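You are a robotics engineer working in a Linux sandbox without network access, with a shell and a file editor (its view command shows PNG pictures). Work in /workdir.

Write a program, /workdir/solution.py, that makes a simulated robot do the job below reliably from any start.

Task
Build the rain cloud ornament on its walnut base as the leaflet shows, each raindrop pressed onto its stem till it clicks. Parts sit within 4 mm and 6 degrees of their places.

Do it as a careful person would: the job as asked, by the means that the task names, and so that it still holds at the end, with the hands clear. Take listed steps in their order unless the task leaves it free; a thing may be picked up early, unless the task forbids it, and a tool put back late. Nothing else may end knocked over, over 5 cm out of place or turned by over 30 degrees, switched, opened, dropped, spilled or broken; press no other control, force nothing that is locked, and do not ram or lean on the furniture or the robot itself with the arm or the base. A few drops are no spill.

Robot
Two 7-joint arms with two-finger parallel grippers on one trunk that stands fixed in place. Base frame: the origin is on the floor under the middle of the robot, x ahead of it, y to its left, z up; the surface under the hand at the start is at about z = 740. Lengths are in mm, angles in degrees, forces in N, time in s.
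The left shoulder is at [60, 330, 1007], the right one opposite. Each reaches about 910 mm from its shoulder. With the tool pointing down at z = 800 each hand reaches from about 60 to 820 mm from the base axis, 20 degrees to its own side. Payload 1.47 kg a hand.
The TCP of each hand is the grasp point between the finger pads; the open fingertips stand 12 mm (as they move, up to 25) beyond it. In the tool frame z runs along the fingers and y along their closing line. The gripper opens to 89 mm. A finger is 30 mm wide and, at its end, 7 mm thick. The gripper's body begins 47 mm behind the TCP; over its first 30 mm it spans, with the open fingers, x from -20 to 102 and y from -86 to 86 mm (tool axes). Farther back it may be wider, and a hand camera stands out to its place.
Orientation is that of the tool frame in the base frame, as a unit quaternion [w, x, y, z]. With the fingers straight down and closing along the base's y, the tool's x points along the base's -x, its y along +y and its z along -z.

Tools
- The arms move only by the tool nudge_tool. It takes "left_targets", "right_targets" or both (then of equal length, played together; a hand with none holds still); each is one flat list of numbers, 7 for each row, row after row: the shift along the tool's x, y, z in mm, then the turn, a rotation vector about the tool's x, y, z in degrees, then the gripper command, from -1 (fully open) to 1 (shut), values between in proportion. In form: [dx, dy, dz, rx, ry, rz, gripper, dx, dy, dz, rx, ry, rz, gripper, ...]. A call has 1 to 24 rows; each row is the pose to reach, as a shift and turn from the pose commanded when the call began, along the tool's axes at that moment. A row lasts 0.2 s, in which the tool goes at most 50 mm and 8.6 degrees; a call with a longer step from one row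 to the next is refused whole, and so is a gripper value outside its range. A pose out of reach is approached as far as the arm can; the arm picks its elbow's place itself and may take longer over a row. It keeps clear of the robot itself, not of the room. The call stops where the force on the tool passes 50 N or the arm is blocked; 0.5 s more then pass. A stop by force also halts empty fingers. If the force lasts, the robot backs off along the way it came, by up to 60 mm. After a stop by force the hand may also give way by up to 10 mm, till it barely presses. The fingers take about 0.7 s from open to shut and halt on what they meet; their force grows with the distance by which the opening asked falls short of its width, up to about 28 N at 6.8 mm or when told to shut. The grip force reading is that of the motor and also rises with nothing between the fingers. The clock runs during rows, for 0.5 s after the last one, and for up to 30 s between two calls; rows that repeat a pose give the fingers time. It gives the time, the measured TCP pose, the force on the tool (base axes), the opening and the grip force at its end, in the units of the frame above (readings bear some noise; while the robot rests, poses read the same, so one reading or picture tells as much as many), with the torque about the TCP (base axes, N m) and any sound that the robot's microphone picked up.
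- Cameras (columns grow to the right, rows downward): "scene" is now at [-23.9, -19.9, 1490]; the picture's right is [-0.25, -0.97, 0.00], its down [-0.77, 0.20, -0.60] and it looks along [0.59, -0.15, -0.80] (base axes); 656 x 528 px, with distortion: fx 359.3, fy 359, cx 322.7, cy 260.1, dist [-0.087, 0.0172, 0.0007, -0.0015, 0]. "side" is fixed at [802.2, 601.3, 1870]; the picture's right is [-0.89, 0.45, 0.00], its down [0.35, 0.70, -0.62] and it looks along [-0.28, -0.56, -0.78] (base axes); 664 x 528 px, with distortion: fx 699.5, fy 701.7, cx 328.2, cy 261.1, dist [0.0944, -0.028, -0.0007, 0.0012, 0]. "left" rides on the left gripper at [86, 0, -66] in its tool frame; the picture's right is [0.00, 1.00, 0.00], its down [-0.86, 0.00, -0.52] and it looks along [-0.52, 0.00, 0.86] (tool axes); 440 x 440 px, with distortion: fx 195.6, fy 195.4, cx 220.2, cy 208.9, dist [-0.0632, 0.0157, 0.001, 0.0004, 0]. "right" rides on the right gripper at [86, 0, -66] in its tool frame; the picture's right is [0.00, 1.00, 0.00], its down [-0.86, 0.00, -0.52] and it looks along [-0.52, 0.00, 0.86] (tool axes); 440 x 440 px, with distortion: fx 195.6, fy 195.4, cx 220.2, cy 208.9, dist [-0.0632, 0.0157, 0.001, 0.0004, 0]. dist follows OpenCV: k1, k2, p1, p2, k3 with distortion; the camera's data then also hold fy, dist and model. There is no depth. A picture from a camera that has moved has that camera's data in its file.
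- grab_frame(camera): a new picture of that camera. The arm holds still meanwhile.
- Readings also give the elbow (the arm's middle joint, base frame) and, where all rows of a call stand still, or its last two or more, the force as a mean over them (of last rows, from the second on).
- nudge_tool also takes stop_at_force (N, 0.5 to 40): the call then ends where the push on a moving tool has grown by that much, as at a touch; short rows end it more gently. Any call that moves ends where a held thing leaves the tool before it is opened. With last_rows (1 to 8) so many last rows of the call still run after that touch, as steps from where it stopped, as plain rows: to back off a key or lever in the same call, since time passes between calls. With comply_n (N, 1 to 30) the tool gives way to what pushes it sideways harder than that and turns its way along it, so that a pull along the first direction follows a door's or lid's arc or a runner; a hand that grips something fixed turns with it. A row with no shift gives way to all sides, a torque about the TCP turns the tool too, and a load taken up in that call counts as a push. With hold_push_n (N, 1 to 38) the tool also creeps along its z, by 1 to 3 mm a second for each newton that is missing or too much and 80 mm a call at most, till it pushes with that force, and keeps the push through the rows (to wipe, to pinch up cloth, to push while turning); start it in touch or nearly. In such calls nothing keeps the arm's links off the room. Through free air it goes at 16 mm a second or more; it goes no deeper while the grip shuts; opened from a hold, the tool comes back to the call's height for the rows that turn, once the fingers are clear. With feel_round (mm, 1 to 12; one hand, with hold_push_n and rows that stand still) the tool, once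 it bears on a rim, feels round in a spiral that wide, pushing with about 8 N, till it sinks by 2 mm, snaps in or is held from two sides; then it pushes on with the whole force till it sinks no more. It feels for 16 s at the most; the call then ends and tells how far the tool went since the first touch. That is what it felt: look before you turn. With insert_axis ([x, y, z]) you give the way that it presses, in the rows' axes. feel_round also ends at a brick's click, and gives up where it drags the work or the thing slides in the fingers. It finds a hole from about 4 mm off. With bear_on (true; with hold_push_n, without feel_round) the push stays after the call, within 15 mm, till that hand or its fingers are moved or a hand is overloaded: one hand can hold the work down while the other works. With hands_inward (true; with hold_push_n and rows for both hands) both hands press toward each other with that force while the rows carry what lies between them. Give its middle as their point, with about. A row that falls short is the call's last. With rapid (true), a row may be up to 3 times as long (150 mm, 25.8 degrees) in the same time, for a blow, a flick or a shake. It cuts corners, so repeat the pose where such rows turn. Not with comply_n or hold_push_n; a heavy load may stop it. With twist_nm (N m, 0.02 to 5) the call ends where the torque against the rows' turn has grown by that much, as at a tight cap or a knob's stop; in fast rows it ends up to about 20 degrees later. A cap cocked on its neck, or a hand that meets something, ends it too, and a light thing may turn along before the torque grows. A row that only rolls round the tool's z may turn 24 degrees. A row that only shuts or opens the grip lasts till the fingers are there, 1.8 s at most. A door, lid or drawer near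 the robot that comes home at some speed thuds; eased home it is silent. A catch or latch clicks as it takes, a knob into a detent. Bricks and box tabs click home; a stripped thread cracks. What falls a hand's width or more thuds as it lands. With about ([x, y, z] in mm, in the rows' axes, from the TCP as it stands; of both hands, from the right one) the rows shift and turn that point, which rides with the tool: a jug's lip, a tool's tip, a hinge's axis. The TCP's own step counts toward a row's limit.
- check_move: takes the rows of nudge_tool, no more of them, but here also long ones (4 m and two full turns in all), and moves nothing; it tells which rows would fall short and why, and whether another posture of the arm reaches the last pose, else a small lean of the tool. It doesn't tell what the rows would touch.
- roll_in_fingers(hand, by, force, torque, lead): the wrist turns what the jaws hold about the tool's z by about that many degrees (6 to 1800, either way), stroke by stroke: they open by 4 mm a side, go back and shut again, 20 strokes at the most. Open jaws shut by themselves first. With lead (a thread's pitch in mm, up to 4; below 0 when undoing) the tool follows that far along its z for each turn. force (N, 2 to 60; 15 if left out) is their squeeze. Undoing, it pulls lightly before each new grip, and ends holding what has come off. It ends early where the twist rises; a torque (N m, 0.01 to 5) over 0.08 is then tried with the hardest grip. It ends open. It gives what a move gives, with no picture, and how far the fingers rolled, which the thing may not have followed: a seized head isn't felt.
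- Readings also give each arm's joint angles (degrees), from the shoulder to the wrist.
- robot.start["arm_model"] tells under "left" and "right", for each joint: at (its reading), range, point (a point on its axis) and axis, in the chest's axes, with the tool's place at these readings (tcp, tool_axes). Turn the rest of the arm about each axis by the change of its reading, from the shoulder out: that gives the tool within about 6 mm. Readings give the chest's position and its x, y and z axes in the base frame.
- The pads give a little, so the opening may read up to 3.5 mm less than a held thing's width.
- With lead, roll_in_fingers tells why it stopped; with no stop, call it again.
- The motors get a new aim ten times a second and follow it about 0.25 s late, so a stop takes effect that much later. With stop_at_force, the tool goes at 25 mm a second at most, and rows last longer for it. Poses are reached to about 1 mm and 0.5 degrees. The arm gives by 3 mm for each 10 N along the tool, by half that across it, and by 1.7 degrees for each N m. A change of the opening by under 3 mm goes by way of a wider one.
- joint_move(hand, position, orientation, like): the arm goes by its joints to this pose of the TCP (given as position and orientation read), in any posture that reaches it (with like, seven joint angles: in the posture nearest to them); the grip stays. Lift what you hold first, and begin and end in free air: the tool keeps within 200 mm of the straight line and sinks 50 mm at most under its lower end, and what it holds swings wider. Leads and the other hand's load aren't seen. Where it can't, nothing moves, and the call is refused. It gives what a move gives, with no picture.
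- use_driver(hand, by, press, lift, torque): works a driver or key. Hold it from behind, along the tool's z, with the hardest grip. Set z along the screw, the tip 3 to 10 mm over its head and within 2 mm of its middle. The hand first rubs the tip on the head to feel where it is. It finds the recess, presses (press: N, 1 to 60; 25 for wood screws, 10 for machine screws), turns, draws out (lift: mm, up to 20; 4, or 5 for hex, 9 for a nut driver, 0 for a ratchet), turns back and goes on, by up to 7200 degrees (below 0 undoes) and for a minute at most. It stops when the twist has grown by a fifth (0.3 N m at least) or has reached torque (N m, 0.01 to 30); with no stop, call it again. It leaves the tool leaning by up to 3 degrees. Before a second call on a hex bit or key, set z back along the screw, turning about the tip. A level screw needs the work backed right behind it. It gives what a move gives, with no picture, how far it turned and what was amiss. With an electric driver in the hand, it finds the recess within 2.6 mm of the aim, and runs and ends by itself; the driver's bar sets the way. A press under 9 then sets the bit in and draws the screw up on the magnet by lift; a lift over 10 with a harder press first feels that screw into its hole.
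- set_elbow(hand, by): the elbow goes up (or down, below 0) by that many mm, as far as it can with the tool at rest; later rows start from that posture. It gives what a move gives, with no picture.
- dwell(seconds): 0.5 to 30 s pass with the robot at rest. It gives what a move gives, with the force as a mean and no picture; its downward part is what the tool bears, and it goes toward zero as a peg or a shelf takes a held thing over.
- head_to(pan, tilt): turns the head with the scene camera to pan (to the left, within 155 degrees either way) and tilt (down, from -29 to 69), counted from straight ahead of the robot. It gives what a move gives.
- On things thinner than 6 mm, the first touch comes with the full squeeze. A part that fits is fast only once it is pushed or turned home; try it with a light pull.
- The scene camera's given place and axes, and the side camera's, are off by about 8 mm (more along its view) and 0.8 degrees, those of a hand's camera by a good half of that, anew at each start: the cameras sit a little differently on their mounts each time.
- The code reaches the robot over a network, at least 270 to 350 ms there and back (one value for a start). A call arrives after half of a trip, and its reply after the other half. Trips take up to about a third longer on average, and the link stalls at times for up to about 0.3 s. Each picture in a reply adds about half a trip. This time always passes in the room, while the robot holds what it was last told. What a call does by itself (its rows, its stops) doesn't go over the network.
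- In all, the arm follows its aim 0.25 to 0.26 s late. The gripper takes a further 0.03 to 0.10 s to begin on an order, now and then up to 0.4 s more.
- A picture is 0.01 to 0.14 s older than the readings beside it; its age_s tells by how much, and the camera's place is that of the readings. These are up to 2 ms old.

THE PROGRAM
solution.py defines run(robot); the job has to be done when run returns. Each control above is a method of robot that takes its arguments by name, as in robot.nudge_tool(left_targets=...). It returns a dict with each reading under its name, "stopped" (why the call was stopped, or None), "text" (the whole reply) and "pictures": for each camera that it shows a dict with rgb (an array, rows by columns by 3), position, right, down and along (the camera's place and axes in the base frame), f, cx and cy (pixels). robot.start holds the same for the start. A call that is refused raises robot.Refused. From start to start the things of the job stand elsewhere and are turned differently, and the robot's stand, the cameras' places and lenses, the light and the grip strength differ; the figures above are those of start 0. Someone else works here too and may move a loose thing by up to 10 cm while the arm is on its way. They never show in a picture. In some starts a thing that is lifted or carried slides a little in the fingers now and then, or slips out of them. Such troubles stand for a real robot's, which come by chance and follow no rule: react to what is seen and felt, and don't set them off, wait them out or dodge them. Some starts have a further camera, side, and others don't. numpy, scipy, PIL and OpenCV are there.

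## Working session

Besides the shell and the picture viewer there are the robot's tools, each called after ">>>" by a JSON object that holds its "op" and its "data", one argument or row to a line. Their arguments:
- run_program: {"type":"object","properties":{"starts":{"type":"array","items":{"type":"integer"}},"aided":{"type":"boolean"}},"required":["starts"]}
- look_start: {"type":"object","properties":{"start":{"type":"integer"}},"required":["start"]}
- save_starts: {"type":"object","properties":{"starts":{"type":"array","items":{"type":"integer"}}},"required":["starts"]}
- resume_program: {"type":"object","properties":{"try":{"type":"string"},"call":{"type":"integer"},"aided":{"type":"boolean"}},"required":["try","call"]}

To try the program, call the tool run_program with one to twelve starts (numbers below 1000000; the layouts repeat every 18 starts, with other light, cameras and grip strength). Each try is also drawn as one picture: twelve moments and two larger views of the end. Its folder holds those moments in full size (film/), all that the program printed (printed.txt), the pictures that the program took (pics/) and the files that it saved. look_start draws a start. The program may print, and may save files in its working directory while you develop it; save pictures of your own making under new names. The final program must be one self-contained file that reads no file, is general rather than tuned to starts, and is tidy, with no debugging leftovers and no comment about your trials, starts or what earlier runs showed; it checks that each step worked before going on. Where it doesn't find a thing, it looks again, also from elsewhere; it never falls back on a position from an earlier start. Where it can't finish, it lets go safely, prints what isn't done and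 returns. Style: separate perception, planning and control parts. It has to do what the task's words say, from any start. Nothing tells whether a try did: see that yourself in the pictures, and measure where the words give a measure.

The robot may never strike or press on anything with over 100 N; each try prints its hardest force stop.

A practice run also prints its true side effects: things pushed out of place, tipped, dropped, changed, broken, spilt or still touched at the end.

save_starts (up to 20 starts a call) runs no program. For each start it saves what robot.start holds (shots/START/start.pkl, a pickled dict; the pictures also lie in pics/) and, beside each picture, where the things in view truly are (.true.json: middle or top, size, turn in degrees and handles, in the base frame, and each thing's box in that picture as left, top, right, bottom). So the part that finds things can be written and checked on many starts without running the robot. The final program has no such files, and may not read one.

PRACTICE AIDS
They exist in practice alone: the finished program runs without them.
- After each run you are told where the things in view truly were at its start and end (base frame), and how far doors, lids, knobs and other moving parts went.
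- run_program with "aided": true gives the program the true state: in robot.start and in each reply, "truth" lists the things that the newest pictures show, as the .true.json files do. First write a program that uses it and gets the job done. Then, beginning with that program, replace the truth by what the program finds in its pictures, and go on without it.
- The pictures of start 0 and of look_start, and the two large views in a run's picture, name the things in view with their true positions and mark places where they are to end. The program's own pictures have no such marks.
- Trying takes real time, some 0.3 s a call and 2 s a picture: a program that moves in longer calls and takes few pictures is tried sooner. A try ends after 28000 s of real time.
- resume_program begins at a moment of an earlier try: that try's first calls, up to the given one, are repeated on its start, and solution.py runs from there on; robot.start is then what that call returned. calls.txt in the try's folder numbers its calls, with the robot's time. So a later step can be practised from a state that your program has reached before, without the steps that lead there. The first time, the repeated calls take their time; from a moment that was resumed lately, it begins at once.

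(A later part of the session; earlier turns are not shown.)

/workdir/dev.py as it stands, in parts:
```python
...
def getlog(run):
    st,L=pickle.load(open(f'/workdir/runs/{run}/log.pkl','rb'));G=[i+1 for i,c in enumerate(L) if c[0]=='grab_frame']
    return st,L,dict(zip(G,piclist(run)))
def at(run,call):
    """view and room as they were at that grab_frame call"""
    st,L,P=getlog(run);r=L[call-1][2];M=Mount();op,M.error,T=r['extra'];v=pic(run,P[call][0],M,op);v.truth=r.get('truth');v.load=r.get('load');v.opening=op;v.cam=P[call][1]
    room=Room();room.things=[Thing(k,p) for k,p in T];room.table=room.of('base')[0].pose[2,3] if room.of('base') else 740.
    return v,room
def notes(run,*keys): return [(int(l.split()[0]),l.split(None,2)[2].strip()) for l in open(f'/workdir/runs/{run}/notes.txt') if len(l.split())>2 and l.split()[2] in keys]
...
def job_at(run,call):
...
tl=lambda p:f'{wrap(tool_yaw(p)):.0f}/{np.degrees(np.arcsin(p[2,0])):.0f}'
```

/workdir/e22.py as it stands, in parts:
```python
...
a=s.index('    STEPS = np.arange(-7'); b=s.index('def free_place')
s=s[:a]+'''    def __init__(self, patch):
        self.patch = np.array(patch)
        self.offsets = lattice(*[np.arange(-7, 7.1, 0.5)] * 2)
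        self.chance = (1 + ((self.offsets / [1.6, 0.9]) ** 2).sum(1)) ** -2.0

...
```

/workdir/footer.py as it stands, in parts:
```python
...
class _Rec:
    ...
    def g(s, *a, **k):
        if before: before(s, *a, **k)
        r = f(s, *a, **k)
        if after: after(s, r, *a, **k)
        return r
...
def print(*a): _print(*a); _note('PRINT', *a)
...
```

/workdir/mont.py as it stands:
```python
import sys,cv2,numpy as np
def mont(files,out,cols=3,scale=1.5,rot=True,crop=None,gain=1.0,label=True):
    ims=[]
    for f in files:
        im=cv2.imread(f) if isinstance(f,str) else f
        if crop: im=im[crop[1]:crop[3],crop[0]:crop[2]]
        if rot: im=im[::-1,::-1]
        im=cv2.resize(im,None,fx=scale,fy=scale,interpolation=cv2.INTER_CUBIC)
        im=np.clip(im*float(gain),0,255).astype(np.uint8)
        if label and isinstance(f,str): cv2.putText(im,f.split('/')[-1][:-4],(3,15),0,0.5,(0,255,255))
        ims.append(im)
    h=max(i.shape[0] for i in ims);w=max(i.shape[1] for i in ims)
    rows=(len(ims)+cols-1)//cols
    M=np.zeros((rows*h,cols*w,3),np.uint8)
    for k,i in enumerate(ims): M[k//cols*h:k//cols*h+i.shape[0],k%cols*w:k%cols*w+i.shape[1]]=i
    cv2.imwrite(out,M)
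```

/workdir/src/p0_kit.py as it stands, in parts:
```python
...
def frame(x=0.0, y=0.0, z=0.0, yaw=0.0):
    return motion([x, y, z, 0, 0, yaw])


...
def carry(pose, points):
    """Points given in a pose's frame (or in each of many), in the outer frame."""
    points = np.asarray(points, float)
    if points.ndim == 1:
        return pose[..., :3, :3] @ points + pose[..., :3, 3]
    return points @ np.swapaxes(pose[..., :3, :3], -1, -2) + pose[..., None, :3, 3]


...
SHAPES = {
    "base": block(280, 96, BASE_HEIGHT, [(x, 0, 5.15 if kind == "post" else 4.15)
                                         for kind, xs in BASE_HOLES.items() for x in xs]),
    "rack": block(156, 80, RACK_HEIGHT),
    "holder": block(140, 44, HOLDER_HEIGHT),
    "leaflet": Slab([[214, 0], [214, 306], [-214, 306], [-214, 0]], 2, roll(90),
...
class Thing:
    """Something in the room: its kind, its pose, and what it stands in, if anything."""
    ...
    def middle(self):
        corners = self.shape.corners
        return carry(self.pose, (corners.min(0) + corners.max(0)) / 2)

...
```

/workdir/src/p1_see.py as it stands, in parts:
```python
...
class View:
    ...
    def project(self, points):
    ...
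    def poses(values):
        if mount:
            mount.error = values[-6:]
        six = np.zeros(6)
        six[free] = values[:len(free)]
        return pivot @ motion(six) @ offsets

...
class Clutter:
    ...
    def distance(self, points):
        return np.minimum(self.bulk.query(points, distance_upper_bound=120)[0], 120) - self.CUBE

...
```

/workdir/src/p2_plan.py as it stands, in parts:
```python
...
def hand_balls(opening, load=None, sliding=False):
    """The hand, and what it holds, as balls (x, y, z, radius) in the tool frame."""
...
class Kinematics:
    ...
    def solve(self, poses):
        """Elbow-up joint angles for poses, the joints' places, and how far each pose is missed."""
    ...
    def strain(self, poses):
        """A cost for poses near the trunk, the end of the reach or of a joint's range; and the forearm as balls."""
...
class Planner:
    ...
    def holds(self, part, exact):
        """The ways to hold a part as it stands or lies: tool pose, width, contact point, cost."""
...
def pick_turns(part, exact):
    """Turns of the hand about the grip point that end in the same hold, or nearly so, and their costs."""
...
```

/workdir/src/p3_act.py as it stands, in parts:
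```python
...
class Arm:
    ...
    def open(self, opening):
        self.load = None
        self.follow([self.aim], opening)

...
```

View /tmp/m.png

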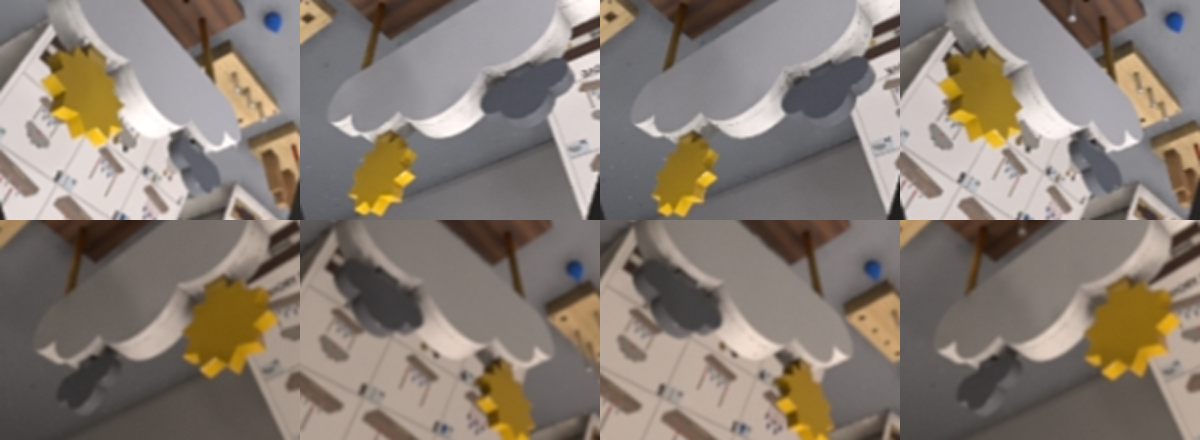

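>>> {"op": "run_program", "data": {
  "starts": [98,99,101,106,108,109,110,111,112,113,115,116],
  "aided": true
}}

```text
start 98: the program ran to its end; ended at 830 s after 336 calls; force stops 0; side effects: none; picture: runs/036_start98/film.png
truly, at the start (base frame, mm): walnut base middle [590.0, -200.0, 753.0], turned -86.0 degrees; brass post middle [642.0, 110.0, 832.0], turned -90.0 degrees; brass post middle [642.0, -10.0, 832.0], turned -90.0 degrees; short stem middle [598.0, 90.0, 775.0], turned -90.0 degrees; long stem middle [642.0, 70.0, 795.0], turned -90.0 degrees; short stem middle [598.0, 50.0, 775.0], turned -90.0 degrees; long stem middle [642.0, 30.0, 795.0], turned -90.0 degrees; short stem middle [598.0, 10.0, 775.0], turned -90.0 degrees; white cloud middle [703.0, -427.0, 793.0], turned -99.0 degrees; small gray cloud middle [540.0, -410.0, 779.0], turned -90.0 degrees; sun middle [540.0, -500.0, 790.0], turned -90.0 degrees; raindrop middle [336.0, 12.0, 758.0], turned 145.0 degrees; raindrop middle [388.0, -81.0, 758.0], turned -47.0 degrees; raindrop middle [468.0, 102.0, 758.0], turned 151.0 degrees; raindrop middle [677.0, 177.0, 758.0], turned 152.0 degrees; raindrop middle [477.0, -176.0, 758.0], turned -167.0 degrees
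truly, at the end (base frame, mm): walnut base middle [590.0, -201.0, 753.0], turned -86.0 degrees; brass post middle [597.0, -311.0, 835.0], turned -86.0 degrees; brass post middle [583.0, -91.0, 835.0], turned -132.0 degrees; short stem middle [590.0, -201.0, 778.0], turned -115.0 degrees; long stem middle [593.0, -237.0, 798.0], turned -57.0 degrees; short stem middle [585.0, -129.0, 778.0], turned -101.0 degrees; long stem middle [587.0, -165.0, 798.0], turned -131.0 degrees; short stem middle [595.0, -272.0, 778.0], turned -116.0 degrees; white cloud middle [589.0, -201.0, 956.0], turned -86.0 degrees; small gray cloud middle [585.0, -141.0, 1002.0], turned -86.0 degrees; sun middle [594.0, -260.0, 1013.0], turned -86.0 degrees; raindrop middle [587.0, -165.0, 857.0], turned 66.0 degrees; raindrop middle [595.0, -272.0, 817.0], turned -76.0 degrees; raindrop middle [590.0, -201.0, 817.0], turned 110.0 degrees; raindrop middle [593.0, -237.0, 857.0], turned -56.0 degrees; raindrop middle [585.0, -129.0, 817.0], turned -163.0 degrees
raindrop at +36 mm: the raindrop slipped out of the fingers
The ornament is built.
t 829.6 cpu 61

start 99: the program ran to its end; ended at 756 s after 328 calls; force stops 0; side effects: none; picture: runs/036_start99/film.png
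truly, at the start (base frame, mm): walnut base middle [379.0, -283.0, 753.0], turned -168.0 degrees; brass post middle [642.0, 110.0, 832.0], turned -90.0 degrees; brass post middle [642.0, -10.0, 832.0], turned -90.0 degrees; short stem middle [598.0, 90.0, 775.0], turned -90.0 degrees; long stem middle [642.0, 70.0, 795.0], turned -90.0 degrees; short stem middle [598.0, 50.0, 775.0], turned -90.0 degrees; long stem middle [642.0, 30.0, 795.0], turned -90.0 degrees; short stem middle [598.0, 10.0, 775.0], turned -90.0 degrees; white cloud middle [655.0, -443.0, 793.0], turned -114.0 degrees; small gray cloud middle [540.0, -410.0, 779.0], turned -90.0 degrees; sun middle [540.0, -500.0, 790.0], turned -90.0 degrees; raindrop middle [519.0, 102.0, 758.0], turned 158.0 degrees; raindrop middle [314.0, 17.0, 758.0], turned 112.0 degrees; raindrop middle [603.0, -245.0, 758.0], turned -25.0 degrees; raindrop middle [351.0, -155.0, 758.0], turned -169.0 degrees; raindrop middle [410.0, -57.0, 758.0], turned 91.0 degrees
truly, at the end (base frame, mm): walnut base middle [381.0, -283.0, 753.0], turned -168.0 degrees; brass post middle [273.0, -306.0, 835.0], turned -17.0 degrees; brass post middle [488.0, -260.0, 835.0], turned -78.0 degrees; short stem middle [451.0, -268.0, 778.0], turned -168.0 degrees; long stem middle [345.0, -290.0, 798.0], turned 44.0 degrees; short stem middle [380.0, -283.0, 778.0], turned 148.0 degrees; long stem middle [416.0, -276.0, 798.0], turned 148.0 degrees; short stem middle [310.0, -298.0, 778.0], turned 149.0 degrees; white cloud middle [381.0, -282.0, 956.0], turned -168.0 degrees; small gray cloud middle [439.0, -269.0, 1002.0], turned -168.0 degrees; sun middle [322.0, -294.0, 1013.0], turned -168.0 degrees; raindrop middle [416.0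, -276.0, 857.0], turned 81.0 degrees; raindrop middle [345.0, -290.0, 857.0], turned 90.0 degrees; raindrop middle [380.0, -283.0, 817.0], turned -26.0 degrees; raindrop middle [310.0, -298.0, 817.0], turned 163.0 degrees; raindrop middle [451.0, -268.0, 817.0], turned 58.0 degrees
raindrop at +36 mm: the raindrop slipped out of the fingers
The ornament is built.
t 755.8 cpu 48

start 101: the program ran to its end; ended at 5595 s after 2215 calls; force stops 0; side effects: none; picture: runs/036_start101/film.png
truly, at the start (base frame, mm): walnut base middle [538.0, -144.0, 753.0], turned -4.0 degrees; brass post middle [692.0, 110.0, 832.0], turned -90.0 degrees; brass post middle [692.0, -10.0, 832.0], turned -90.0 degrees; short stem middle [648.0, 90.0, 775.0], turned -90.0 degrees; long stem middle [692.0, 70.0, 795.0], turned -90.0 degrees; short stem middle [648.0, 50.0, 775.0], turned -90.0 degrees; long stem middle [692.0, 30.0, 795.0], turned -90.0 degrees; short stem middle [648.0, 10.0, 775.0], turned -90.0 degrees; white cloud middle [720.0, -415.0, 793.0], turned -66.0 degrees; small gray cloud middle [590.0, -410.0, 779.0], turned -90.0 degrees; sun middle [590.0, -500.0, 790.0], turned -90.0 degrees; raindrop middle [536.0, 144.0, 758.0], turned -12.0 degrees; raindrop middle [757.0, -147.0, 758.0], turned -122.0 degrees; raindrop middle [750.0, 145.0, 758.0], turned -160.0 degrees; raindrop middle [558.0, 63.0, 758.0], turned 125.0 degrees; raindrop middle [544.0, -424.0, 758.0], turned -43.0 degrees
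truly, at the end (base frame, mm): walnut base middle [538.0, -143.0, 753.0], turned -4.0 degrees; brass post middle [647.0, -151.0, 835.0], turned -64.0 degrees; brass post middle [428.0, -136.0, 835.0], turned -137.0 degrees; short stem middle [538.0, -143.0, 778.0], turned -109.0 degrees; long stem middle [502.0, -141.0, 798.0], turned -64.0 degrees; short stem middle [466.0, -139.0, 778.0], turned -94.0 degrees; long stem middle [573.0, -146.0, 798.0], turned -93.0 degrees; short stem middle [609.0, -148.0, 778.0], turned -111.0 degrees; white cloud middle [537.0, -144.0, 956.0], turned -4.0 degrees; small gray cloud middle [531.0, -325.0, 764.0], turned -78.0 degrees; sun middle [597.0, -148.0, 1013.0], turned -4.0 degrees; raindrop middle [466.0, -139.0, 817.0], turned -3.0 degrees; raindrop middle [609.0, -148.0, 817.0], turned -151.0 degrees; raindrop middle [573.0, -146.0, 857.0], turned -80.0 degrees; raindrop middle [538.0, -143.0, 817.0], turned 124.0 degrees; raindrop middle [502.0, -141.0, 857.0], turned -47.0 degrees
gray cloud at -60 mm: the gray cloud slipped out of the fingers
gray cloud at -60 mm: no hand can get at the gray cloud
gray cloud at -60 mm: no loose gray cloud is to be seen
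gray cloud at -60 mm: no hand can get at the gray cloud
gray cloud at -60 mm: no loose gray cloud is to be seen
gray cloud at -60 mm: no loose gray cloud is to be seen
gray cloud at -60 mm: no loose gray cloud is to be seen
gray cloud at -60 mm: no loose gray cloud is to be seen
gray cloud at -60 mm: no loose gray cloud is to be seen
Giving up, as the gray cloud at -60 mm failed 9 times. Not done: gray cloud at -60 mm.
t 5595.1 cpu 643

start 106: the program ran to its end; ended at 742 s after 310 calls; force stops 0; side effects: none; picture: runs/036_start106/film.png
truly, at the start (base frame, mm): walnut base middle [614.0, -302.0, 753.0], turned 90.0 degrees; brass post middle [642.0, 110.0, 832.0], turned -90.0 degrees; brass post middle [642.0, -10.0, 832.0], turned -90.0 degrees; short stem middle [598.0, 90.0, 775.0], turned -90.0 degrees; long stem middle [642.0, 70.0, 795.0], turned -90.0 degrees; short stem middle [598.0, 50.0, 775.0], turned -90.0 degrees; long stem middle [642.0, 30.0, 795.0], turned -90.0 degrees; short stem middle [598.0, 10.0, 775.0], turned -90.0 degrees; white cloud middle [700.0, -401.0, 793.0], turned -87.0 degrees; small gray cloud middle [540.0, -410.0, 779.0], turned -90.0 degrees; sun middle [540.0, -500.0, 790.0], turned -90.0 degrees; raindrop middle [452.0, -38.0, 758.0], turned 117.0 degrees; raindrop middle [585.0, -69.0, 758.0], turned -170.0 degrees; raindrop middle [426.0, -102.0, 758.0], turned -81.0 degrees; raindrop middle [506.0, 175.0, 758.0], turned -95.0 degrees; raindrop middle [469.0, -189.0, 758.0], turned -13.0 degrees
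truly, at the end (base frame, mm): walnut base middle [616.0, -301.0, 753.0], turned 90.0 degrees; brass post middle [616.0, -192.0, 835.0], turned -120.0 degrees; brass post middle [616.0, -412.0, 835.0], turned -105.0 degrees; short stem middle [616.0, -302.0, 778.0], turned -120.0 degrees; long stem middle [616.0, -265.0, 798.0], turned -60.0 degrees; short stem middle [616.0, -373.0, 778.0], turned -135.0 degrees; long stem middle [616.0, -338.0, 798.0], turned -134.0 degrees; short stem middle [616.0, -229.0, 778.0], turned -121.0 degrees; white cloud middle [616.0, -301.0, 956.0], turned 90.0 degrees; small gray cloud middle [616.0, -361.0, 1002.0], turned 90.0 degrees; sun middle [616.0, -241.0, 1013.0], turned 90.0 degrees; raindrop middle [616.0, -373.0, 817.0], turned 80.0 degrees; raindrop middle [616.0, -302.0, 817.0], turned -167.0 degrees; raindrop middle [616.0, -229.0, 817.0], turned -99.0 degrees; raindrop middle [616.0, -265.0, 857.0], turned -163.0 degrees; raindrop middle [616.0, -338.0, 857.0], turned -37.0 degrees
raindrop at +0 mm: the raindrop is no longer where it was
The ornament is built.
t 742.1 cpu 52

start 108: the program ran to its end; ended at 723 s after 312 calls; force stops 0; side effects: none; picture: runs/036_start108/film.png
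truly, at the start (base frame, mm): walnut base middle [422.0, -240.0, 753.0], turned -168.0 degrees; brass post middle [642.0, 110.0, 832.0], turned -90.0 degrees; brass post middle [642.0, -10.0, 832.0], turned -90.0 degrees; short stem middle [598.0, 90.0, 775.0], turned -90.0 degrees; long stem middle [642.0, 70.0, 795.0], turned -90.0 degrees; short stem middle [598.0, 50.0, 775.0], turned -90.0 degrees; long stem middle [642.0, 30.0, 795.0], turned -90.0 degrees; short stem middle [598.0, 10.0, 775.0], turned -90.0 degrees; white cloud middle [707.0, -408.0, 793.0], turned -86.0 degrees; small gray cloud middle [540.0, -410.0, 779.0], turned -90.0 degrees; sun middle [540.0, -500.0, 790.0], turned -90.0 degrees; raindrop middle [605.0, -239.0, 758.0], turned -68.0 degrees; raindrop middle [466.0, 200.0, 758.0], turned -175.0 degrees; raindrop middle [630.0, -181.0, 758.0], turned 31.0 degrees; raindrop middle [494.0, 98.0, 758.0], turned -146.0 degrees; raindrop middle [503.0, -86.0, 758.0], turned 9.0 degrees
truly, at the end (base frame, mm): walnut base middle [421.0, -240.0, 753.0], turned -168.0 degrees; brass post middle [314.0, -263.0, 835.0], turned -6.0 degrees; brass post middle [529.0, -216.0, 835.0], turned -77.0 degrees; short stem middle [492.0, -225.0, 778.0], turned -138.0 degrees; long stem middle [386.0, -248.0, 798.0], turned 43.0 degrees; short stem middle [421.0, -240.0, 778.0], turned -169.0 degrees; long stem middle [456.0, -232.0, 798.0], turned -123.0 degrees; short stem middle [351.0, -255.0, 778.0], turned 162.0 degrees; white cloud middle [422.0, -239.0, 956.0], turned -168.0 degrees; small gray cloud middle [480.0, -227.0, 1002.0], turned -168.0 degrees; sun middle [363.0, -252.0, 1013.0], turned -168.0 degrees; raindrop middle [351.0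, -255.0, 817.0], turned -61.0 degrees; raindrop middle [456.0, -232.0, 857.0], turned 139.0 degrees; raindrop middle [492.0, -225.0, 817.0], turned 31.0 degrees; raindrop middle [386.0, -248.0, 857.0], turned 140.0 degrees; raindrop middle [421.0, -240.0, 817.0], turned -9.0 degrees
The ornament is built.
t 722.8 cpu 45

start 109: the program ran to its end; ended at 678 s after 293 calls; force stops 0; side effects: none; picture: runs/036_start109/film.png
truly, at the start (base frame, mm): walnut base middle [585.0, -260.0, 753.0], turned -90.0 degrees; brass post middle [642.0, 60.0, 832.0], turned -90.0 degrees; brass post middle [642.0, -60.0, 832.0], turned -90.0 degrees; short stem middle [598.0, 40.0, 775.0], turned -90.0 degrees; long stem middle [642.0, 20.0, 795.0], turned -90.0 degrees; short stem middle [598.0, 0.0, 775.0], turned -90.0 degrees; long stem middle [642.0, -20.0, 795.0], turned -90.0 degrees; short stem middle [598.0, -40.0, 775.0], turned -90.0 degrees; white cloud middle [671.0, -351.0, 793.0], turned -86.0 degrees; small gray cloud middle [540.0, -460.0, 779.0], turned -90.0 degrees; sun middle [540.0, -550.0, 790.0], turned -90.0 degrees; raindrop middle [382.0, -30.0, 758.0], turned 172.0 degrees; raindrop middle [515.0, -77.0, 758.0], turned 115.0 degrees; raindrop middle [380.0, -278.0, 758.0], turned -170.0 degrees; raindrop middle [707.0, -13.0, 758.0], turned -55.0 degrees; raindrop middle [699.0, -179.0, 758.0], turned 164.0 degrees
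truly, at the end (base frame, mm): walnut base middle [586.0, -259.0, 753.0], turned -90.0 degrees; brass post middle [585.0, -369.0, 835.0], turned -91.0 degrees; brass post middle [587.0, -149.0, 835.0], turned 75.0 degrees; short stem middle [586.0, -259.0, 778.0], turned -121.0 degrees; long stem middle [586.0, -295.0, 798.0], turned -121.0 degrees; short stem middle [586.0, -187.0, 778.0], turned -105.0 degrees; long stem middle [586.0, -224.0, 798.0], turned -120.0 degrees; short stem middle [586.0, -331.0, 778.0], turned -121.0 degrees; white cloud middle [586.0, -259.0, 956.0], turned -91.0 degrees; small gray cloud middle [587.0, -199.0, 1002.0], turned -90.0 degrees; sun middle [586.0, -319.0, 1013.0], turned -91.0 degrees; raindrop middle [586.0, -187.0, 817.0], turned 147.0 degrees; raindrop middle [586.0, -259.0, 817.0], turned 83.0 degrees; raindrop middle [586.0, -224.0, 857.0], turned -121.0 degrees; raindrop middle [586.0, -295.0, 857.0], turned -152.0 degrees; raindrop middle [586.0, -331.0, 817.0], turned -154.0 degrees
The ornament is built.
t 678.3 cpu 44

start 110: the program ran to its end; ended at 655 s after 285 calls; force stops 0; side effects: none; picture: runs/036_start110/film.png
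truly, at the start (base frame, mm): walnut base middle [581.0, -189.0, 753.0], turned -92.0 degrees; brass post middle [642.0, 110.0, 832.0], turned -90.0 degrees; brass post middle [642.0, -10.0, 832.0], turned -90.0 degrees; short stem middle [598.0, 90.0, 775.0], turned -90.0 degrees; long stem middle [642.0, 70.0, 795.0], turned -90.0 degrees; short stem middle [598.0, 50.0, 775.0], turned -90.0 degrees; long stem middle [642.0, 30.0, 795.0], turned -90.0 degrees; short stem middle [598.0, 10.0, 775.0], turned -90.0 degrees; white cloud middle [721.0, -431.0, 793.0], turned -95.0 degrees; small gray cloud middle [540.0, -410.0, 779.0], turned -90.0 degrees; sun middle [540.0, -500.0, 790.0], turned -90.0 degrees; raindrop middle [680.0, -74.0, 758.0], turned 48.0 degrees; raindrop middle [525.0, 88.0, 758.0], turned -23.0 degrees; raindrop middle [363.0, -98.0, 758.0], turned -77.0 degrees; raindrop middle [424.0, -130.0, 758.0], turned -19.0 degrees; raindrop middle [397.0, -320.0, 758.0], turned 35.0 degrees
truly, at the end (base frame, mm): walnut base middle [582.0, -189.0, 753.0], turned -92.0 degrees; brass post middle [577.0, -299.0, 835.0], turned -92.0 degrees; brass post middle [586.0, -79.0, 835.0], turned -77.0 degrees; short stem middle [582.0, -189.0, 778.0], turned -122.0 degrees; long stem middle [580.0, -225.0, 798.0], turned -63.0 degrees; short stem middle [585.0, -117.0, 778.0], turned -107.0 degrees; long stem middle [583.0, -153.0, 798.0], turned -137.0 degrees; short stem middle [579.0, -261.0, 778.0], turned -122.0 degrees; white cloud middle [581.0, -188.0, 956.0], turned -92.0 degrees; small gray cloud middle [584.0, -128.0, 1002.0], turned -92.0 degrees; sun middle [579.0, -249.0, 1013.0], turned -93.0 degrees; raindrop middle [580.0, -225.0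, 857.0], turned 43.0 degrees; raindrop middle [582.0, -189.0, 817.0], turned -55.0 degrees; raindrop middle [579.0, -261.0, 817.0], turned -108.0 degrees; raindrop middle [585.0, -117.0, 817.0], turned -34.0 degrees; raindrop middle [583.0, -153.0, 857.0], turned 65.0 degrees
The ornament is built.
t 654.6 cpu 44

start 111: the program ran to its end; ended at 737 s after 315 calls; force stops 0; side effects: none; picture: runs/036_start111/film.png
truly, at the start (base frame, mm): walnut base middle [579.0, -186.0, 753.0], turned 86.0 degrees; brass post middle [642.0, 110.0, 832.0], turned -90.0 degrees; brass post middle [642.0, -10.0, 832.0], turned -90.0 degrees; short stem middle [598.0, 90.0, 775.0], turned -90.0 degrees; long stem middle [642.0, 70.0, 795.0], turned -90.0 degrees; short stem middle [598.0, 50.0, 775.0], turned -90.0 degrees; long stem middle [642.0, 30.0, 795.0], turned -90.0 degrees; short stem middle [598.0, 10.0, 775.0], turned -90.0 degrees; white cloud middle [728.0, -444.0, 793.0], turned -62.0 degrees; small gray cloud middle [540.0, -410.0, 779.0], turned -90.0 degrees; sun middle [540.0, -500.0, 790.0], turned -90.0 degrees; raindrop middle [527.0, 66.0, 758.0], turned 57.0 degrees; raindrop middle [447.0, -204.0, 758.0], turned 116.0 degrees; raindrop middle [476.0, -155.0, 758.0], turned 71.0 degrees; raindrop middle [482.0, 200.0, 758.0], turned 16.0 degrees; raindrop middle [417.0, -395.0, 758.0], turned 148.0 degrees
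truly, at the end (base frame, mm): walnut base middle [578.0, -186.0, 753.0], turned 86.0 degrees; brass post middle [586.0, -76.0, 835.0], turned -64.0 degrees; brass post middle [570.0, -296.0, 835.0], turned -109.0 degrees; short stem middle [578.0, -186.0, 778.0], turned -109.0 degrees; long stem middle [580.0, -150.0, 798.0], turned -64.0 degrees; short stem middle [573.0, -258.0, 778.0], turned -124.0 degrees; long stem middle [575.0, -222.0, 798.0], turned -155.0 degrees; short stem middle [583.0, -114.0, 778.0], turned -109.0 degrees; white cloud middle [578.0, -186.0, 956.0], turned 86.0 degrees; small gray cloud middle [573.0, -245.0, 1002.0], turned 86.0 degrees; sun middle [581.0, -126.0, 1013.0], turned 86.0 degrees; raindrop middle [573.0, -258.0, 817.0], turned 23.0 degrees; raindrop middle [583.0, -114.0, 817.0], turned 120.0 degrees; raindrop middle [575.0, -222.0, 857.0], turned 51.0 degrees; raindrop middle [578.0, -186.0, 817.0], turned -30.0 degrees; raindrop middle [580.0, -150.0, 857.0], turned -156.0 degrees
raindrop at +36 mm: the raindrop slipped out of the fingers
The ornament is built.
t 737.2 cpu 49

start 112: the program ran to its end; ended at 796 s after 344 calls; force stops 0; side effects: none; picture: runs/036_start112/film.png
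truly, at the start (base frame, mm): walnut base middle [553.0, -214.0, 753.0], turned -80.0 degrees; brass post middle [642.0, 110.0, 832.0], turned -90.0 degrees; brass post middle [642.0, -10.0, 832.0], turned -90.0 degrees; short stem middle [598.0, 90.0, 775.0], turned -90.0 degrees; long stem middle [642.0, 70.0, 795.0], turned -90.0 degrees; short stem middle [598.0, 50.0, 775.0], turned -90.0 degrees; long stem middle [642.0, 30.0, 795.0], turned -90.0 degrees; short stem middle [598.0, 10.0, 775.0], turned -90.0 degrees; white cloud middle [702.0, -429.0, 793.0], turned -89.0 degrees; small gray cloud middle [540.0, -410.0, 779.0], turned -90.0 degrees; sun middle [540.0, -500.0, 790.0], turned -90.0 degrees; raindrop middle [701.0, -43.0, 758.0], turned 135.0 degrees; raindrop middle [482.0, 55.0, 758.0], turned 96.0 degrees; raindrop middle [394.0, -95.0, 758.0], turned -42.0 degrees; raindrop middle [709.0, -142.0, 758.0], turned 128.0 degrees; raindrop middle [420.0, -181.0, 758.0], turned 64.0 degrees
truly, at the end (base frame, mm): walnut base middle [553.0, -213.0, 753.0], turned -80.0 degrees; brass post middle [572.0, -321.0, 835.0], turned -80.0 degrees; brass post middle [533.0, -104.0, 835.0], turned -139.0 degrees; short stem middle [553.0, -213.0, 778.0], turned -109.0 degrees; long stem middle [559.0, -248.0, 798.0], turned -47.0 degrees; short stem middle [540.0, -142.0, 778.0], turned -109.0 degrees; long stem middle [547.0, -177.0, 798.0], turned -125.0 degrees; short stem middle [566.0, -283.0, 778.0], turned -127.0 degrees; white cloud middle [552.0, -212.0, 956.0], turned -80.0 degrees; small gray cloud middle [541.0, -153.0, 1002.0], turned -80.0 degrees; sun middle [562.0, -271.0, 1013.0], turned -80.0 degrees; raindrop middle [547.0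, -177.0, 857.0], turned 93.0 degrees; raindrop middle [553.0, -213.0, 817.0], turned 60.0 degrees; raindrop middle [559.0, -248.0, 857.0], turned 118.0 degrees; raindrop middle [566.0, -283.0, 817.0], turned 108.0 degrees; raindrop middle [540.0, -142.0, 817.0], turned 55.0 degrees
raindrop at -36 mm: the raindrop slipped out of the fingers
raindrop at -36 mm: the raindrop slipped out of the fingers
The ornament is built.
t 795.5 cpu 54

start 113: the program ran to its end; ended at 837 s after 351 calls; force stops 0; side effects: none; picture: runs/036_start113/film.png
truly, at the start (base frame, mm): walnut base middle [450.0, -180.0, 753.0], turned -15.0 degrees; brass post middle [642.0, 110.0, 832.0], turned -90.0 degrees; brass post middle [642.0, -10.0, 832.0], turned -90.0 degrees; short stem middle [598.0, 90.0, 775.0], turned -90.0 degrees; long stem middle [642.0, 70.0, 795.0], turned -90.0 degrees; short stem middle [598.0, 50.0, 775.0], turned -90.0 degrees; long stem middle [642.0, 30.0, 795.0], turned -90.0 degrees; short stem middle [598.0, 10.0, 775.0], turned -90.0 degrees; white cloud middle [642.0, -451.0, 793.0], turned -87.0 degrees; small gray cloud middle [540.0, -410.0, 779.0], turned -90.0 degrees; sun middle [540.0, -500.0, 790.0], turned -90.0 degrees; raindrop middle [796.0, 67.0, 758.0], turned 179.0 degrees; raindrop middle [710.0, 101.0, 758.0], turned -68.0 degrees; raindrop middle [384.0, 33.0, 758.0], turned -38.0 degrees; raindrop middle [471.0, -348.0, 758.0], turned -62.0 degrees; raindrop middle [447.0, -56.0, 758.0], turned -167.0 degrees
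truly, at the end (base frame, mm): walnut base middle [451.0, -180.0, 753.0], turned -15.0 degrees; brass post middle [642.0, 110.0, 832.0], turned -90.0 degrees; brass post middle [642.0, -10.0, 832.0], turned -90.0 degrees; short stem middle [381.0, -161.0, 778.0], turned 165.0 degrees; long stem middle [485.0, -189.0, 798.0], turned 15.0 degrees; short stem middle [451.0, -180.0, 778.0], turned -104.0 degrees; long stem middle [416.0, -170.0, 798.0], turned -150.0 degrees; short stem middle [520.0, -198.0, 778.0], turned -120.0 degrees; white cloud middle [642.0, -451.0, 793.0], turned -87.0 degrees; small gray cloud middle [540.0, -410.0, 779.0], turned -90.0 degrees; sun middle [540.0, -500.0, 790.0], turned -90.0 degrees; raindrop middle [845.0, 55.0, 758.0], turned 176.0 degrees; raindrop middle [416.0, -170.0, 857.0], turned -149.0 degrees; raindrop middle [381.0, -161.0, 817.0], turned -68.0 degrees; raindrop middle [520.0, -198.0, 817.0], turned -47.0 degrees; raindrop middle [451.0, -180.0, 817.0], turned 176.0 degrees
raindrop at +36 mm: the raindrop is no longer where it was
raindrop at +36 mm: no hand can get at the raindrop
raindrop at +36 mm: no hand can get at the raindrop
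raindrop at +36 mm: no hand can get at the raindrop
raindrop at +36 mm: no hand can get at the raindrop
raindrop at +36 mm: no hand can get at the raindrop
raindrop at +36 mm: no hand can get at the raindrop
raindrop at +36 mm: no hand can get at the raindrop
raindrop at +36 mm: no hand can get at the raindrop
Giving up, as the raindrop at +36 mm failed 9 times. Not done: raindrop at +36 mm; post at -110 mm; post at +110 mm; white cloud at +0 mm; sun at +60 mm; gray cloud at -60 mm.
t 836.8 cpu 131

start 115: the program ran to its end; ended at 745 s after 304 calls; force stops 0; side effects: none; picture: runs/036_start115/film.png
truly, at the start (base frame, mm): walnut base middle [606.0, -183.0, 753.0], turned -91.0 degrees; brass post middle [642.0, 110.0, 832.0], turned -90.0 degrees; brass post middle [642.0, -10.0, 832.0], turned -90.0 degrees; short stem middle [598.0, 90.0, 775.0], turned -90.0 degrees; long stem middle [642.0, 70.0, 795.0], turned -90.0 degrees; short stem middle [598.0, 50.0, 775.0], turned -90.0 degrees; long stem middle [642.0, 30.0, 795.0], turned -90.0 degrees; short stem middle [598.0, 10.0, 775.0], turned -90.0 degrees; white cloud middle [692.0, -431.0, 793.0], turned -90.0 degrees; small gray cloud middle [540.0, -410.0, 779.0], turned -90.0 degrees; sun middle [540.0, -500.0, 790.0], turned -90.0 degrees; raindrop middle [326.0, -143.0, 758.0], turned -133.0 degrees; raindrop middle [716.0, -133.0, 758.0], turned 165.0 degrees; raindrop middle [747.0, 181.0, 758.0], turned -100.0 degrees; raindrop middle [419.0, 25.0, 758.0], turned 10.0 degrees; raindrop middle [481.0, 78.0, 758.0], turned 133.0 degrees
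truly, at the end (base frame, mm): walnut base middle [606.0, -183.0, 753.0], turned -91.0 degrees; brass post middle [604.0, -293.0, 835.0], turned -91.0 degrees; brass post middle [607.0, -73.0, 835.0], turned -76.0 degrees; short stem middle [606.0, -183.0, 778.0], turned -121.0 degrees; long stem middle [605.0, -219.0, 798.0], turned -60.0 degrees; short stem middle [606.0, -111.0, 778.0], turned -106.0 degrees; long stem middle [606.0, -147.0, 798.0], turned -120.0 degrees; short stem middle [605.0, -255.0, 778.0], turned -121.0 degrees; white cloud middle [605.0, -183.0, 956.0], turned -91.0 degrees; small gray cloud middle [606.0, -123.0, 1002.0], turned -91.0 degrees; sun middle [605.0, -243.0, 1013.0], turned -91.0 degrees; raindrop middle [606.0, -147.0, 857.0], turned 153.0 degrees; raindrop middle [605.0, -255.0, 817.0], turned 131.0 degrees; raindrop middle [605.0, -219.0, 857.0], turned -133.0 degrees; raindrop middle [606.0, -111.0, 817.0], turned -16.0 degrees; raindrop middle [606.0, -183.0, 817.0], turned 100.0 degrees
The ornament is built.
t 745.1 cpu 64

start 116: the program ran to its end; ended at 752 s after 309 calls; force stops 0; side effects: none; picture: runs/036_start116/film.png
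truly, at the start (base frame, mm): walnut base middle [590.0, -200.0, 753.0], turned -86.0 degrees; brass post middle [642.0, 110.0, 832.0], turned -90.0 degrees; brass post middle [642.0, -10.0, 832.0], turned -90.0 degrees; short stem middle [598.0, 90.0, 775.0], turned -90.0 degrees; long stem middle [642.0, 70.0, 795.0], turned -90.0 degrees; short stem middle [598.0, 50.0, 775.0], turned -90.0 degrees; long stem middle [642.0, 30.0, 795.0], turned -90.0 degrees; short stem middle [598.0, 10.0, 775.0], turned -90.0 degrees; white cloud middle [703.0, -427.0, 793.0], turned -99.0 degrees; small gray cloud middle [540.0, -410.0, 779.0], turned -90.0 degrees; sun middle [540.0, -500.0, 790.0], turned -90.0 degrees; raindrop middle [336.0, 12.0, 758.0], turned 145.0 degrees; raindrop middle [388.0, -81.0, 758.0], turned -47.0 degrees; raindrop middle [468.0, 102.0, 758.0], turned 151.0 degrees; raindrop middle [677.0, 177.0, 758.0], turned 152.0 degrees; raindrop middle [477.0, -176.0, 758.0], turned -167.0 degrees
truly, at the end (base frame, mm): walnut base middle [589.0, -200.0, 753.0], turned -86.0 degrees; brass post middle [597.0, -310.0, 835.0], turned -86.0 degrees; brass post middle [582.0, -91.0, 835.0], turned -72.0 degrees; short stem middle [589.0, -200.0, 778.0], turned -116.0 degrees; long stem middle [592.0, -236.0, 798.0], turned -56.0 degrees; short stem middle [585.0, -128.0, 778.0], turned -101.0 degrees; long stem middle [587.0, -164.0, 798.0], turned -132.0 degrees; short stem middle [594.0, -272.0, 778.0], turned -118.0 degrees; white cloud middle [589.0, -201.0, 956.0], turned -86.0 degrees; small gray cloud middle [586.0, -141.0, 1002.0], turned -86.0 degrees; sun middle [593.0, -261.0, 1013.0], turned -86.0 degrees; raindrop middle [587.0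, -164.0, 857.0], turned 69.0 degrees; raindrop middle [594.0, -272.0, 817.0], turned -77.0 degrees; raindrop middle [589.0, -200.0, 817.0], turned 110.0 degrees; raindrop middle [592.0, -236.0, 857.0], turned 110.0 degrees; raindrop middle [585.0, -128.0, 817.0], turned -167.0 degrees
The ornament is built.
t 751.4 cpu 61
```

```bash
cd /workdir; awk '/slipped/{f=1} f' runs/036_start101/notes.txt | grep -v "UNWIND\|tight" | head -8 | cut -c1-330; grep -B8 "gray cloud slipped" runs/036_start101/notes.txt | cut -c1-150; python - <<'EOF'
from dev import *
ims=[]
for run in ('036_start101','036_start113'):
    st,L,P=getlog(run);c=[c for c,t in notes(run,'FOUND')][0]
    for c in [k for k in sorted(P) if k<=c][-3:]:
        v,room=at(run,c);ims.append(np.clip(v.rgb[...,::-1]*1.4,0,255).astype(np.uint8))
cv2.imwrite('/tmp/m.png',np.vstack([np.hstack(ims[:3]),np.hstack(ims[3:])]))
print(notes(run,'SURVEY'))
EOF
```

```text
319 t771 PRINT gray cloud at -60 mm: the gray cloud slipped out of the fingers
322 t776 SEARCH gray cloud [ 515.3 -271.4 1068.6]
329 t795 tally gray cloud (0, 1) 3
507 t1226 FOUND False [ 596.5 -147.7 1013.7] [0.0, 0.0, 1.0] {'name': 'small gray cloud', 'centre': [531.0, -325.0, 764.0], 'size': [62.0, 10.0, 66.0], 'yaw': -78.0, 'tilt': 57, 'foot_top_z': [720.0, 807.0]}
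507 t1226 SEARCH gray cloud [ 536.9 -143.8  753.7]
515 t1251 tally gray cloud (0, 1) 3
555 t1349 FOUND True [ 648.6 -183.6  737.2] [0.98, 0.03, -0.2] {'name': 'small gray cloud', 'centre': [531.0, -325.0, 764.0], 'size': [62.0, 10.0, 66.0], 'yaw': -78.0, 'tilt': 57, 'foot_top_z': [720.0, 807.0]}
555 t1349 PRINT gray cloud at -60 mm: no hand can get at the gray cloud
303 t734 track white cloud True 0.61 [-0.2  0.1  0.1] true-est [ 1.3  0.7 -0.7]
306 t743 feel 3 [ 0.  -0.   8.9] [0.6, -0.3, 0.4] stop
306 t743 PECK [ 596. -148. 1042.] yaw-4 tilt-0 rim24.0 touch-0.1 left-0.1
313 t754 SEATED ('sun', 60.0) [ 567. -209. 1203.] yaw-116 tilt-12 [ 21   9 -15  69  12  95 124]
313 t754 TAKE r gray cloud [ 589. -410.  806.] yaw-90 tilt0 cost0.4
316 t762 feel 3 [-0.7 -0.1  1. ] [-0.2, -0.1, -0.4] 
319 t771 STOP stopped in row 16 (right hand): the held thing left the tool
319 t771 HEARD thud
319 t771 PRINT gray cloud at -60 mm: the gray cloud slipped out of the fingers
[(36, "SURVEY [array([ 4.6,  1.8,  2.6, -0.3,  0.4, -0. ]), array([-2.8,  2.7, -3.3, -0.3,  0.3,  0.2])] [('leaflet', 738, -197, -90), ('leaflet', 760, 540, -89), ('base', 449, -180, -14), ('rack', 620, 49, -89), ('holder', 540, -455, -90), ('white cloud', 642, -451, -87), ('raindrop', 471, -348, 179), ('raindrop', 794, 66, -176), ('raindrop', 709, 100, -174), ('raindrop', 447, -56, -176), ('raindrop', 383, 32, -179)]")]
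```

View /tmp/m.png

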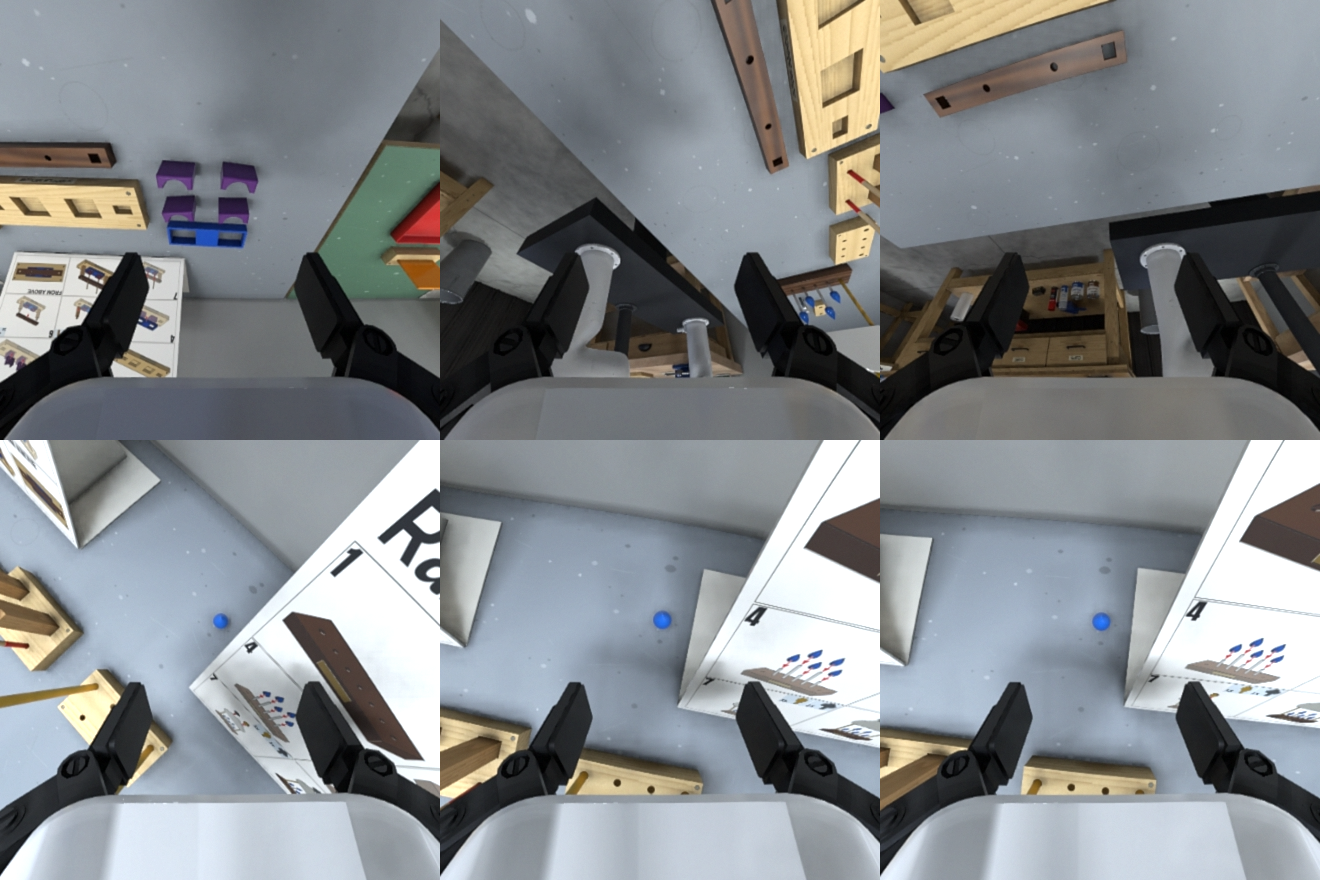

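```bash
cd /workdir && cat > t3.py <<'EOF'
from dev import *
run='036_start113';c=[c for c,t in notes(run,'FOUND')][0];J=job_at(run,c+8);R=J.room
for t in R.things: t.shape=None
pickle.dump((R,J.built,J.base),open('/tmp/r113.pkl','wb'))
for t in R.things: t.shape=SHAPES[t.kind]
t=Thing('raindrop',frame(845,55,R.table));a=J.arms[0];P=a.planner;K=a.kinematics
print('len',K.length,K.shoulder)
H=[h for h in P.holds(t,False)];poses=np.array([h[0] for h in H]);turns,_=pick_turns(t,False);piv=frame(*H[0][2])
picks=(piv@turns@np.linalg.inv(piv)@poses[:,None]).reshape(-1,4,4)
ang,pts,miss=K.solve(picks);st,fore=K.strain(picks);ok=miss<1.5;print(len(picks),ok.sum(),np.isfinite(st).sum())
hand=hand_balls(39);rows=[]
for p,s,f,pt in zip(picks[ok],st[ok],fore[ok],pts[ok]):
    c=carry(p,hand[:,:3]);g={o.kind+str(int(o.middle[1])):min((o.distance(c)-hand[:,3]).min(),(o.distance(f)-68).min()) for o in R.things if o.kind!='raindrop'};g['clutter']=min((R.clutter.distance(c)-hand[:,3]).min(),(R.clutter.distance(f)-68).min())
    bend=2*np.degrees(np.arccos(min(np.linalg.norm(pt[5]-K.shoulder)/K.length,1)))
    rows.append((min(v for k,v in g.items() if k[:5]!='post1'),tl(p),int(np.degrees(np.arcsin(p[2,1]))),int(bend),round(s,1),{k:int(v) for k,v in g.items() if v<10}))
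for r in sorted(rows,key=lambda r:-r[0])[:14]: print(r[1:])
EOF
python t3.py & python - <<'EOF'
from dev import *
run='036_start101';st,L,P=getlog(run);ims=[];tr=np.array([531,-325,764.])
for c in [k for k in sorted(P) if 322<k<420]:
    v,room=at(run,c);p=v.project(tr)
    if 20<p[0]<420 and 20<p[1]<370 and len(ims)<8:
        im=cv2.getRectSubPix(np.clip(v.rgb[...,::-1]*1.4,0,255).astype(np.uint8),(130,130),(float(p[0]),float(p[1])));im=cv2.resize(im,None,fx=2,fy=2);cv2.putText(im,str(c),(5,250),0,.6,(0,255,255),2);ims.append(im)
while len(ims)<8: ims.append(ims[0]*0)
cv2.imwrite('/tmp/m.png',np.vstack([np.hstack(ims[:4]),np.hstack(ims[4:])]))
EOF
wait; sed -n '/^def spot/,/^def /p' src/p1_see.py;  sed -n '/^def snap/,/^def /p' src/p1_see.py
```

```text
len 648.8991026022767 [  59.87  330.12 1006.8 ]
3480 325 309
('150/-51', 12, 45, np.float64(1.3), {'leaflet-198': -14, 'post109': -29, 'clutter': -11})
('-30/51', -11, 45, np.float64(0.6), {'leaflet-198': -14, 'post109': -29, 'clutter': -11})
('-165/-29', -11, 21, np.float64(0.9), {'leaflet-198': -14, 'post109': -40, 'clutter': 2})
('15/29', 12, 21, np.float64(0.9), {'leaflet-198': -14, 'post109': -40, 'clutter': 2})
('150/-44', 12, 42, np.float64(1.5), {'leaflet-198': -17, 'post109': -42, 'clutter': -12})
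('-30/44', -11, 42, np.float64(0.4), {'leaflet-198': -17, 'post109': -41, 'clutter': -12})
('-15/59', 6, 45, np.float64(0.7), {'leaflet-198': -18, 'rack49': -10, 'post109': -30, 'clutter': -10})
('165/-59', -5, 45, np.float64(2.8), {'leaflet-198': -18, 'rack49': -10, 'post109': -30, 'clutter': -10})
('-15/52', 6, 44, np.float64(0.6), {'leaflet-198': -18, 'post109': -29, 'clutter': -11})
('-165/-37', -11, 31, np.float64(0.3), {'leaflet-198': -18, 'post109': -58, 'clutter': 7})
('15/37', 12, 31, np.float64(0.3), {'leaflet-198': -18, 'post109': -58, 'clutter': 7})
('-0/29', 12, 24, np.float64(0.6), {'leaflet-198': -19, 'post109': -39, 'clutter': -17})
('-180/-29', -11, 24, np.float64(1.1), {'leaflet-198': -19, 'post109': -39, 'clutter': -17})
('135/-29', 12, 23, np.float64(0.8), {'leaflet-198': -8, 'post109': -37, 'clutter': -20})
def spot(kind, views, level, known=(), stance=np.eye(4), count=1, area=True):
    """The likeliest rough poses of a thing that rests on a level, within an area, and isn't a known one."""
    cuts = sections(kind, stance)
    inks = [(view, view.ink(kind), view.without(known)) for view in views]
    maps = []
    for z, _, _ in cuts:
        points = lattice(AREA_X, AREA_Y, [level + z])
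        total, seen = np.zeros(len(points)), np.full(len(points), 0.1 * max(len(views), 1))
        for view, ink, mask in inks:
            pixels = view.project(points)
            shown = sample(mask, pixels, cv2.INTER_NEAREST)
            total += shown * sample(ink, pixels)
            seen += shown
        maps.append(np.float32(total / seen).reshape(len(AREA_X), len(AREA_Y)))
    best, best_yaw = np.full(maps[0].shape, -9.0), np.zeros(maps[0].shape)
    half = int(max(np.linalg.norm(around, axis=1).max() for _, _, around in cuts) / CELL) + 2
    yaws = (-140, -39) if kind == "leaflet" else (-180, 0) if stance[2, 2] > 0.95 else (-180, 180)
    for yaw in np.arange(*yaws, np.clip(150 / half, 4, 30)):
        score = 0
        for picture, (_, inside, around) in zip(maps, cuts):
            kernel = np.zeros((2 * half + 1, 2 * half + 1), np.float32)
            for places, sign in ((inside, 1), (around, -1)):
                cells = np.round(places @ frame(yaw=yaw)[:2, :2].T / CELL).astype(int) + half
                np.add.at(kernel, tuple(cells.T), sign / len(places) / len(cuts))
            score = score + cv2.filter2D(picture, -1, kernel, borderType=cv2.BORDER_CONSTANT)
        best_yaw[score > best] = yaw
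        best = np.maximum(best, score)
    found, best = [], np.where(area, best, -9.0)
    while len(found) < count and best.max() > (0.42 if kind == "raindrop" else 0.12):
        i, j = np.unravel_index(best.argmax(), best.shape)
        found.append(Thing(kind, frame(AREA_X[i], AREA_Y[j], level, best_yaw[i, j]) @ stance))
        cv2.circle(best, (int(j), int(i)), half if kind == "leaflet" else max(5, half // 3), -9.0, -1)
    return found


def colouring(thing, views, hiders=(), points=None, kind=None):
def snap(thing, views, freedom, hiders=()):
    """Moves a roughly placed thing, by up to its freedom, to where it fits the views best."""
    scores = gleam_scores if thing.lying_rod else edge_scores
    moves = np.vstack([np.zeros(6), np.random.default_rng(0).uniform(-1, 1, (800, 6)) * freedom])
    for blur, share in ((2.0, 1.0), (2.0, 0.4), (1.0, 0.2), (1.0, 0.1)):
        pivot = frame(*thing.middle)
        candidates = pivot @ motion(moves * share) @ np.linalg.inv(pivot) @ thing.pose
        thing.pose = candidates[scores(thing, candidates, views, hiders, blur).argmax()]
    if not thing.lying_rod:
        fit([thing], views, freedom, hiders)


# ---- Finding things by their colour -----------------------------------------

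CELL = 4.0
AREA_X, AREA_Y = np.arange(150, 1080, CELL), np.arange(-1000, 900, CELL)


def sections(kind, stance):
```

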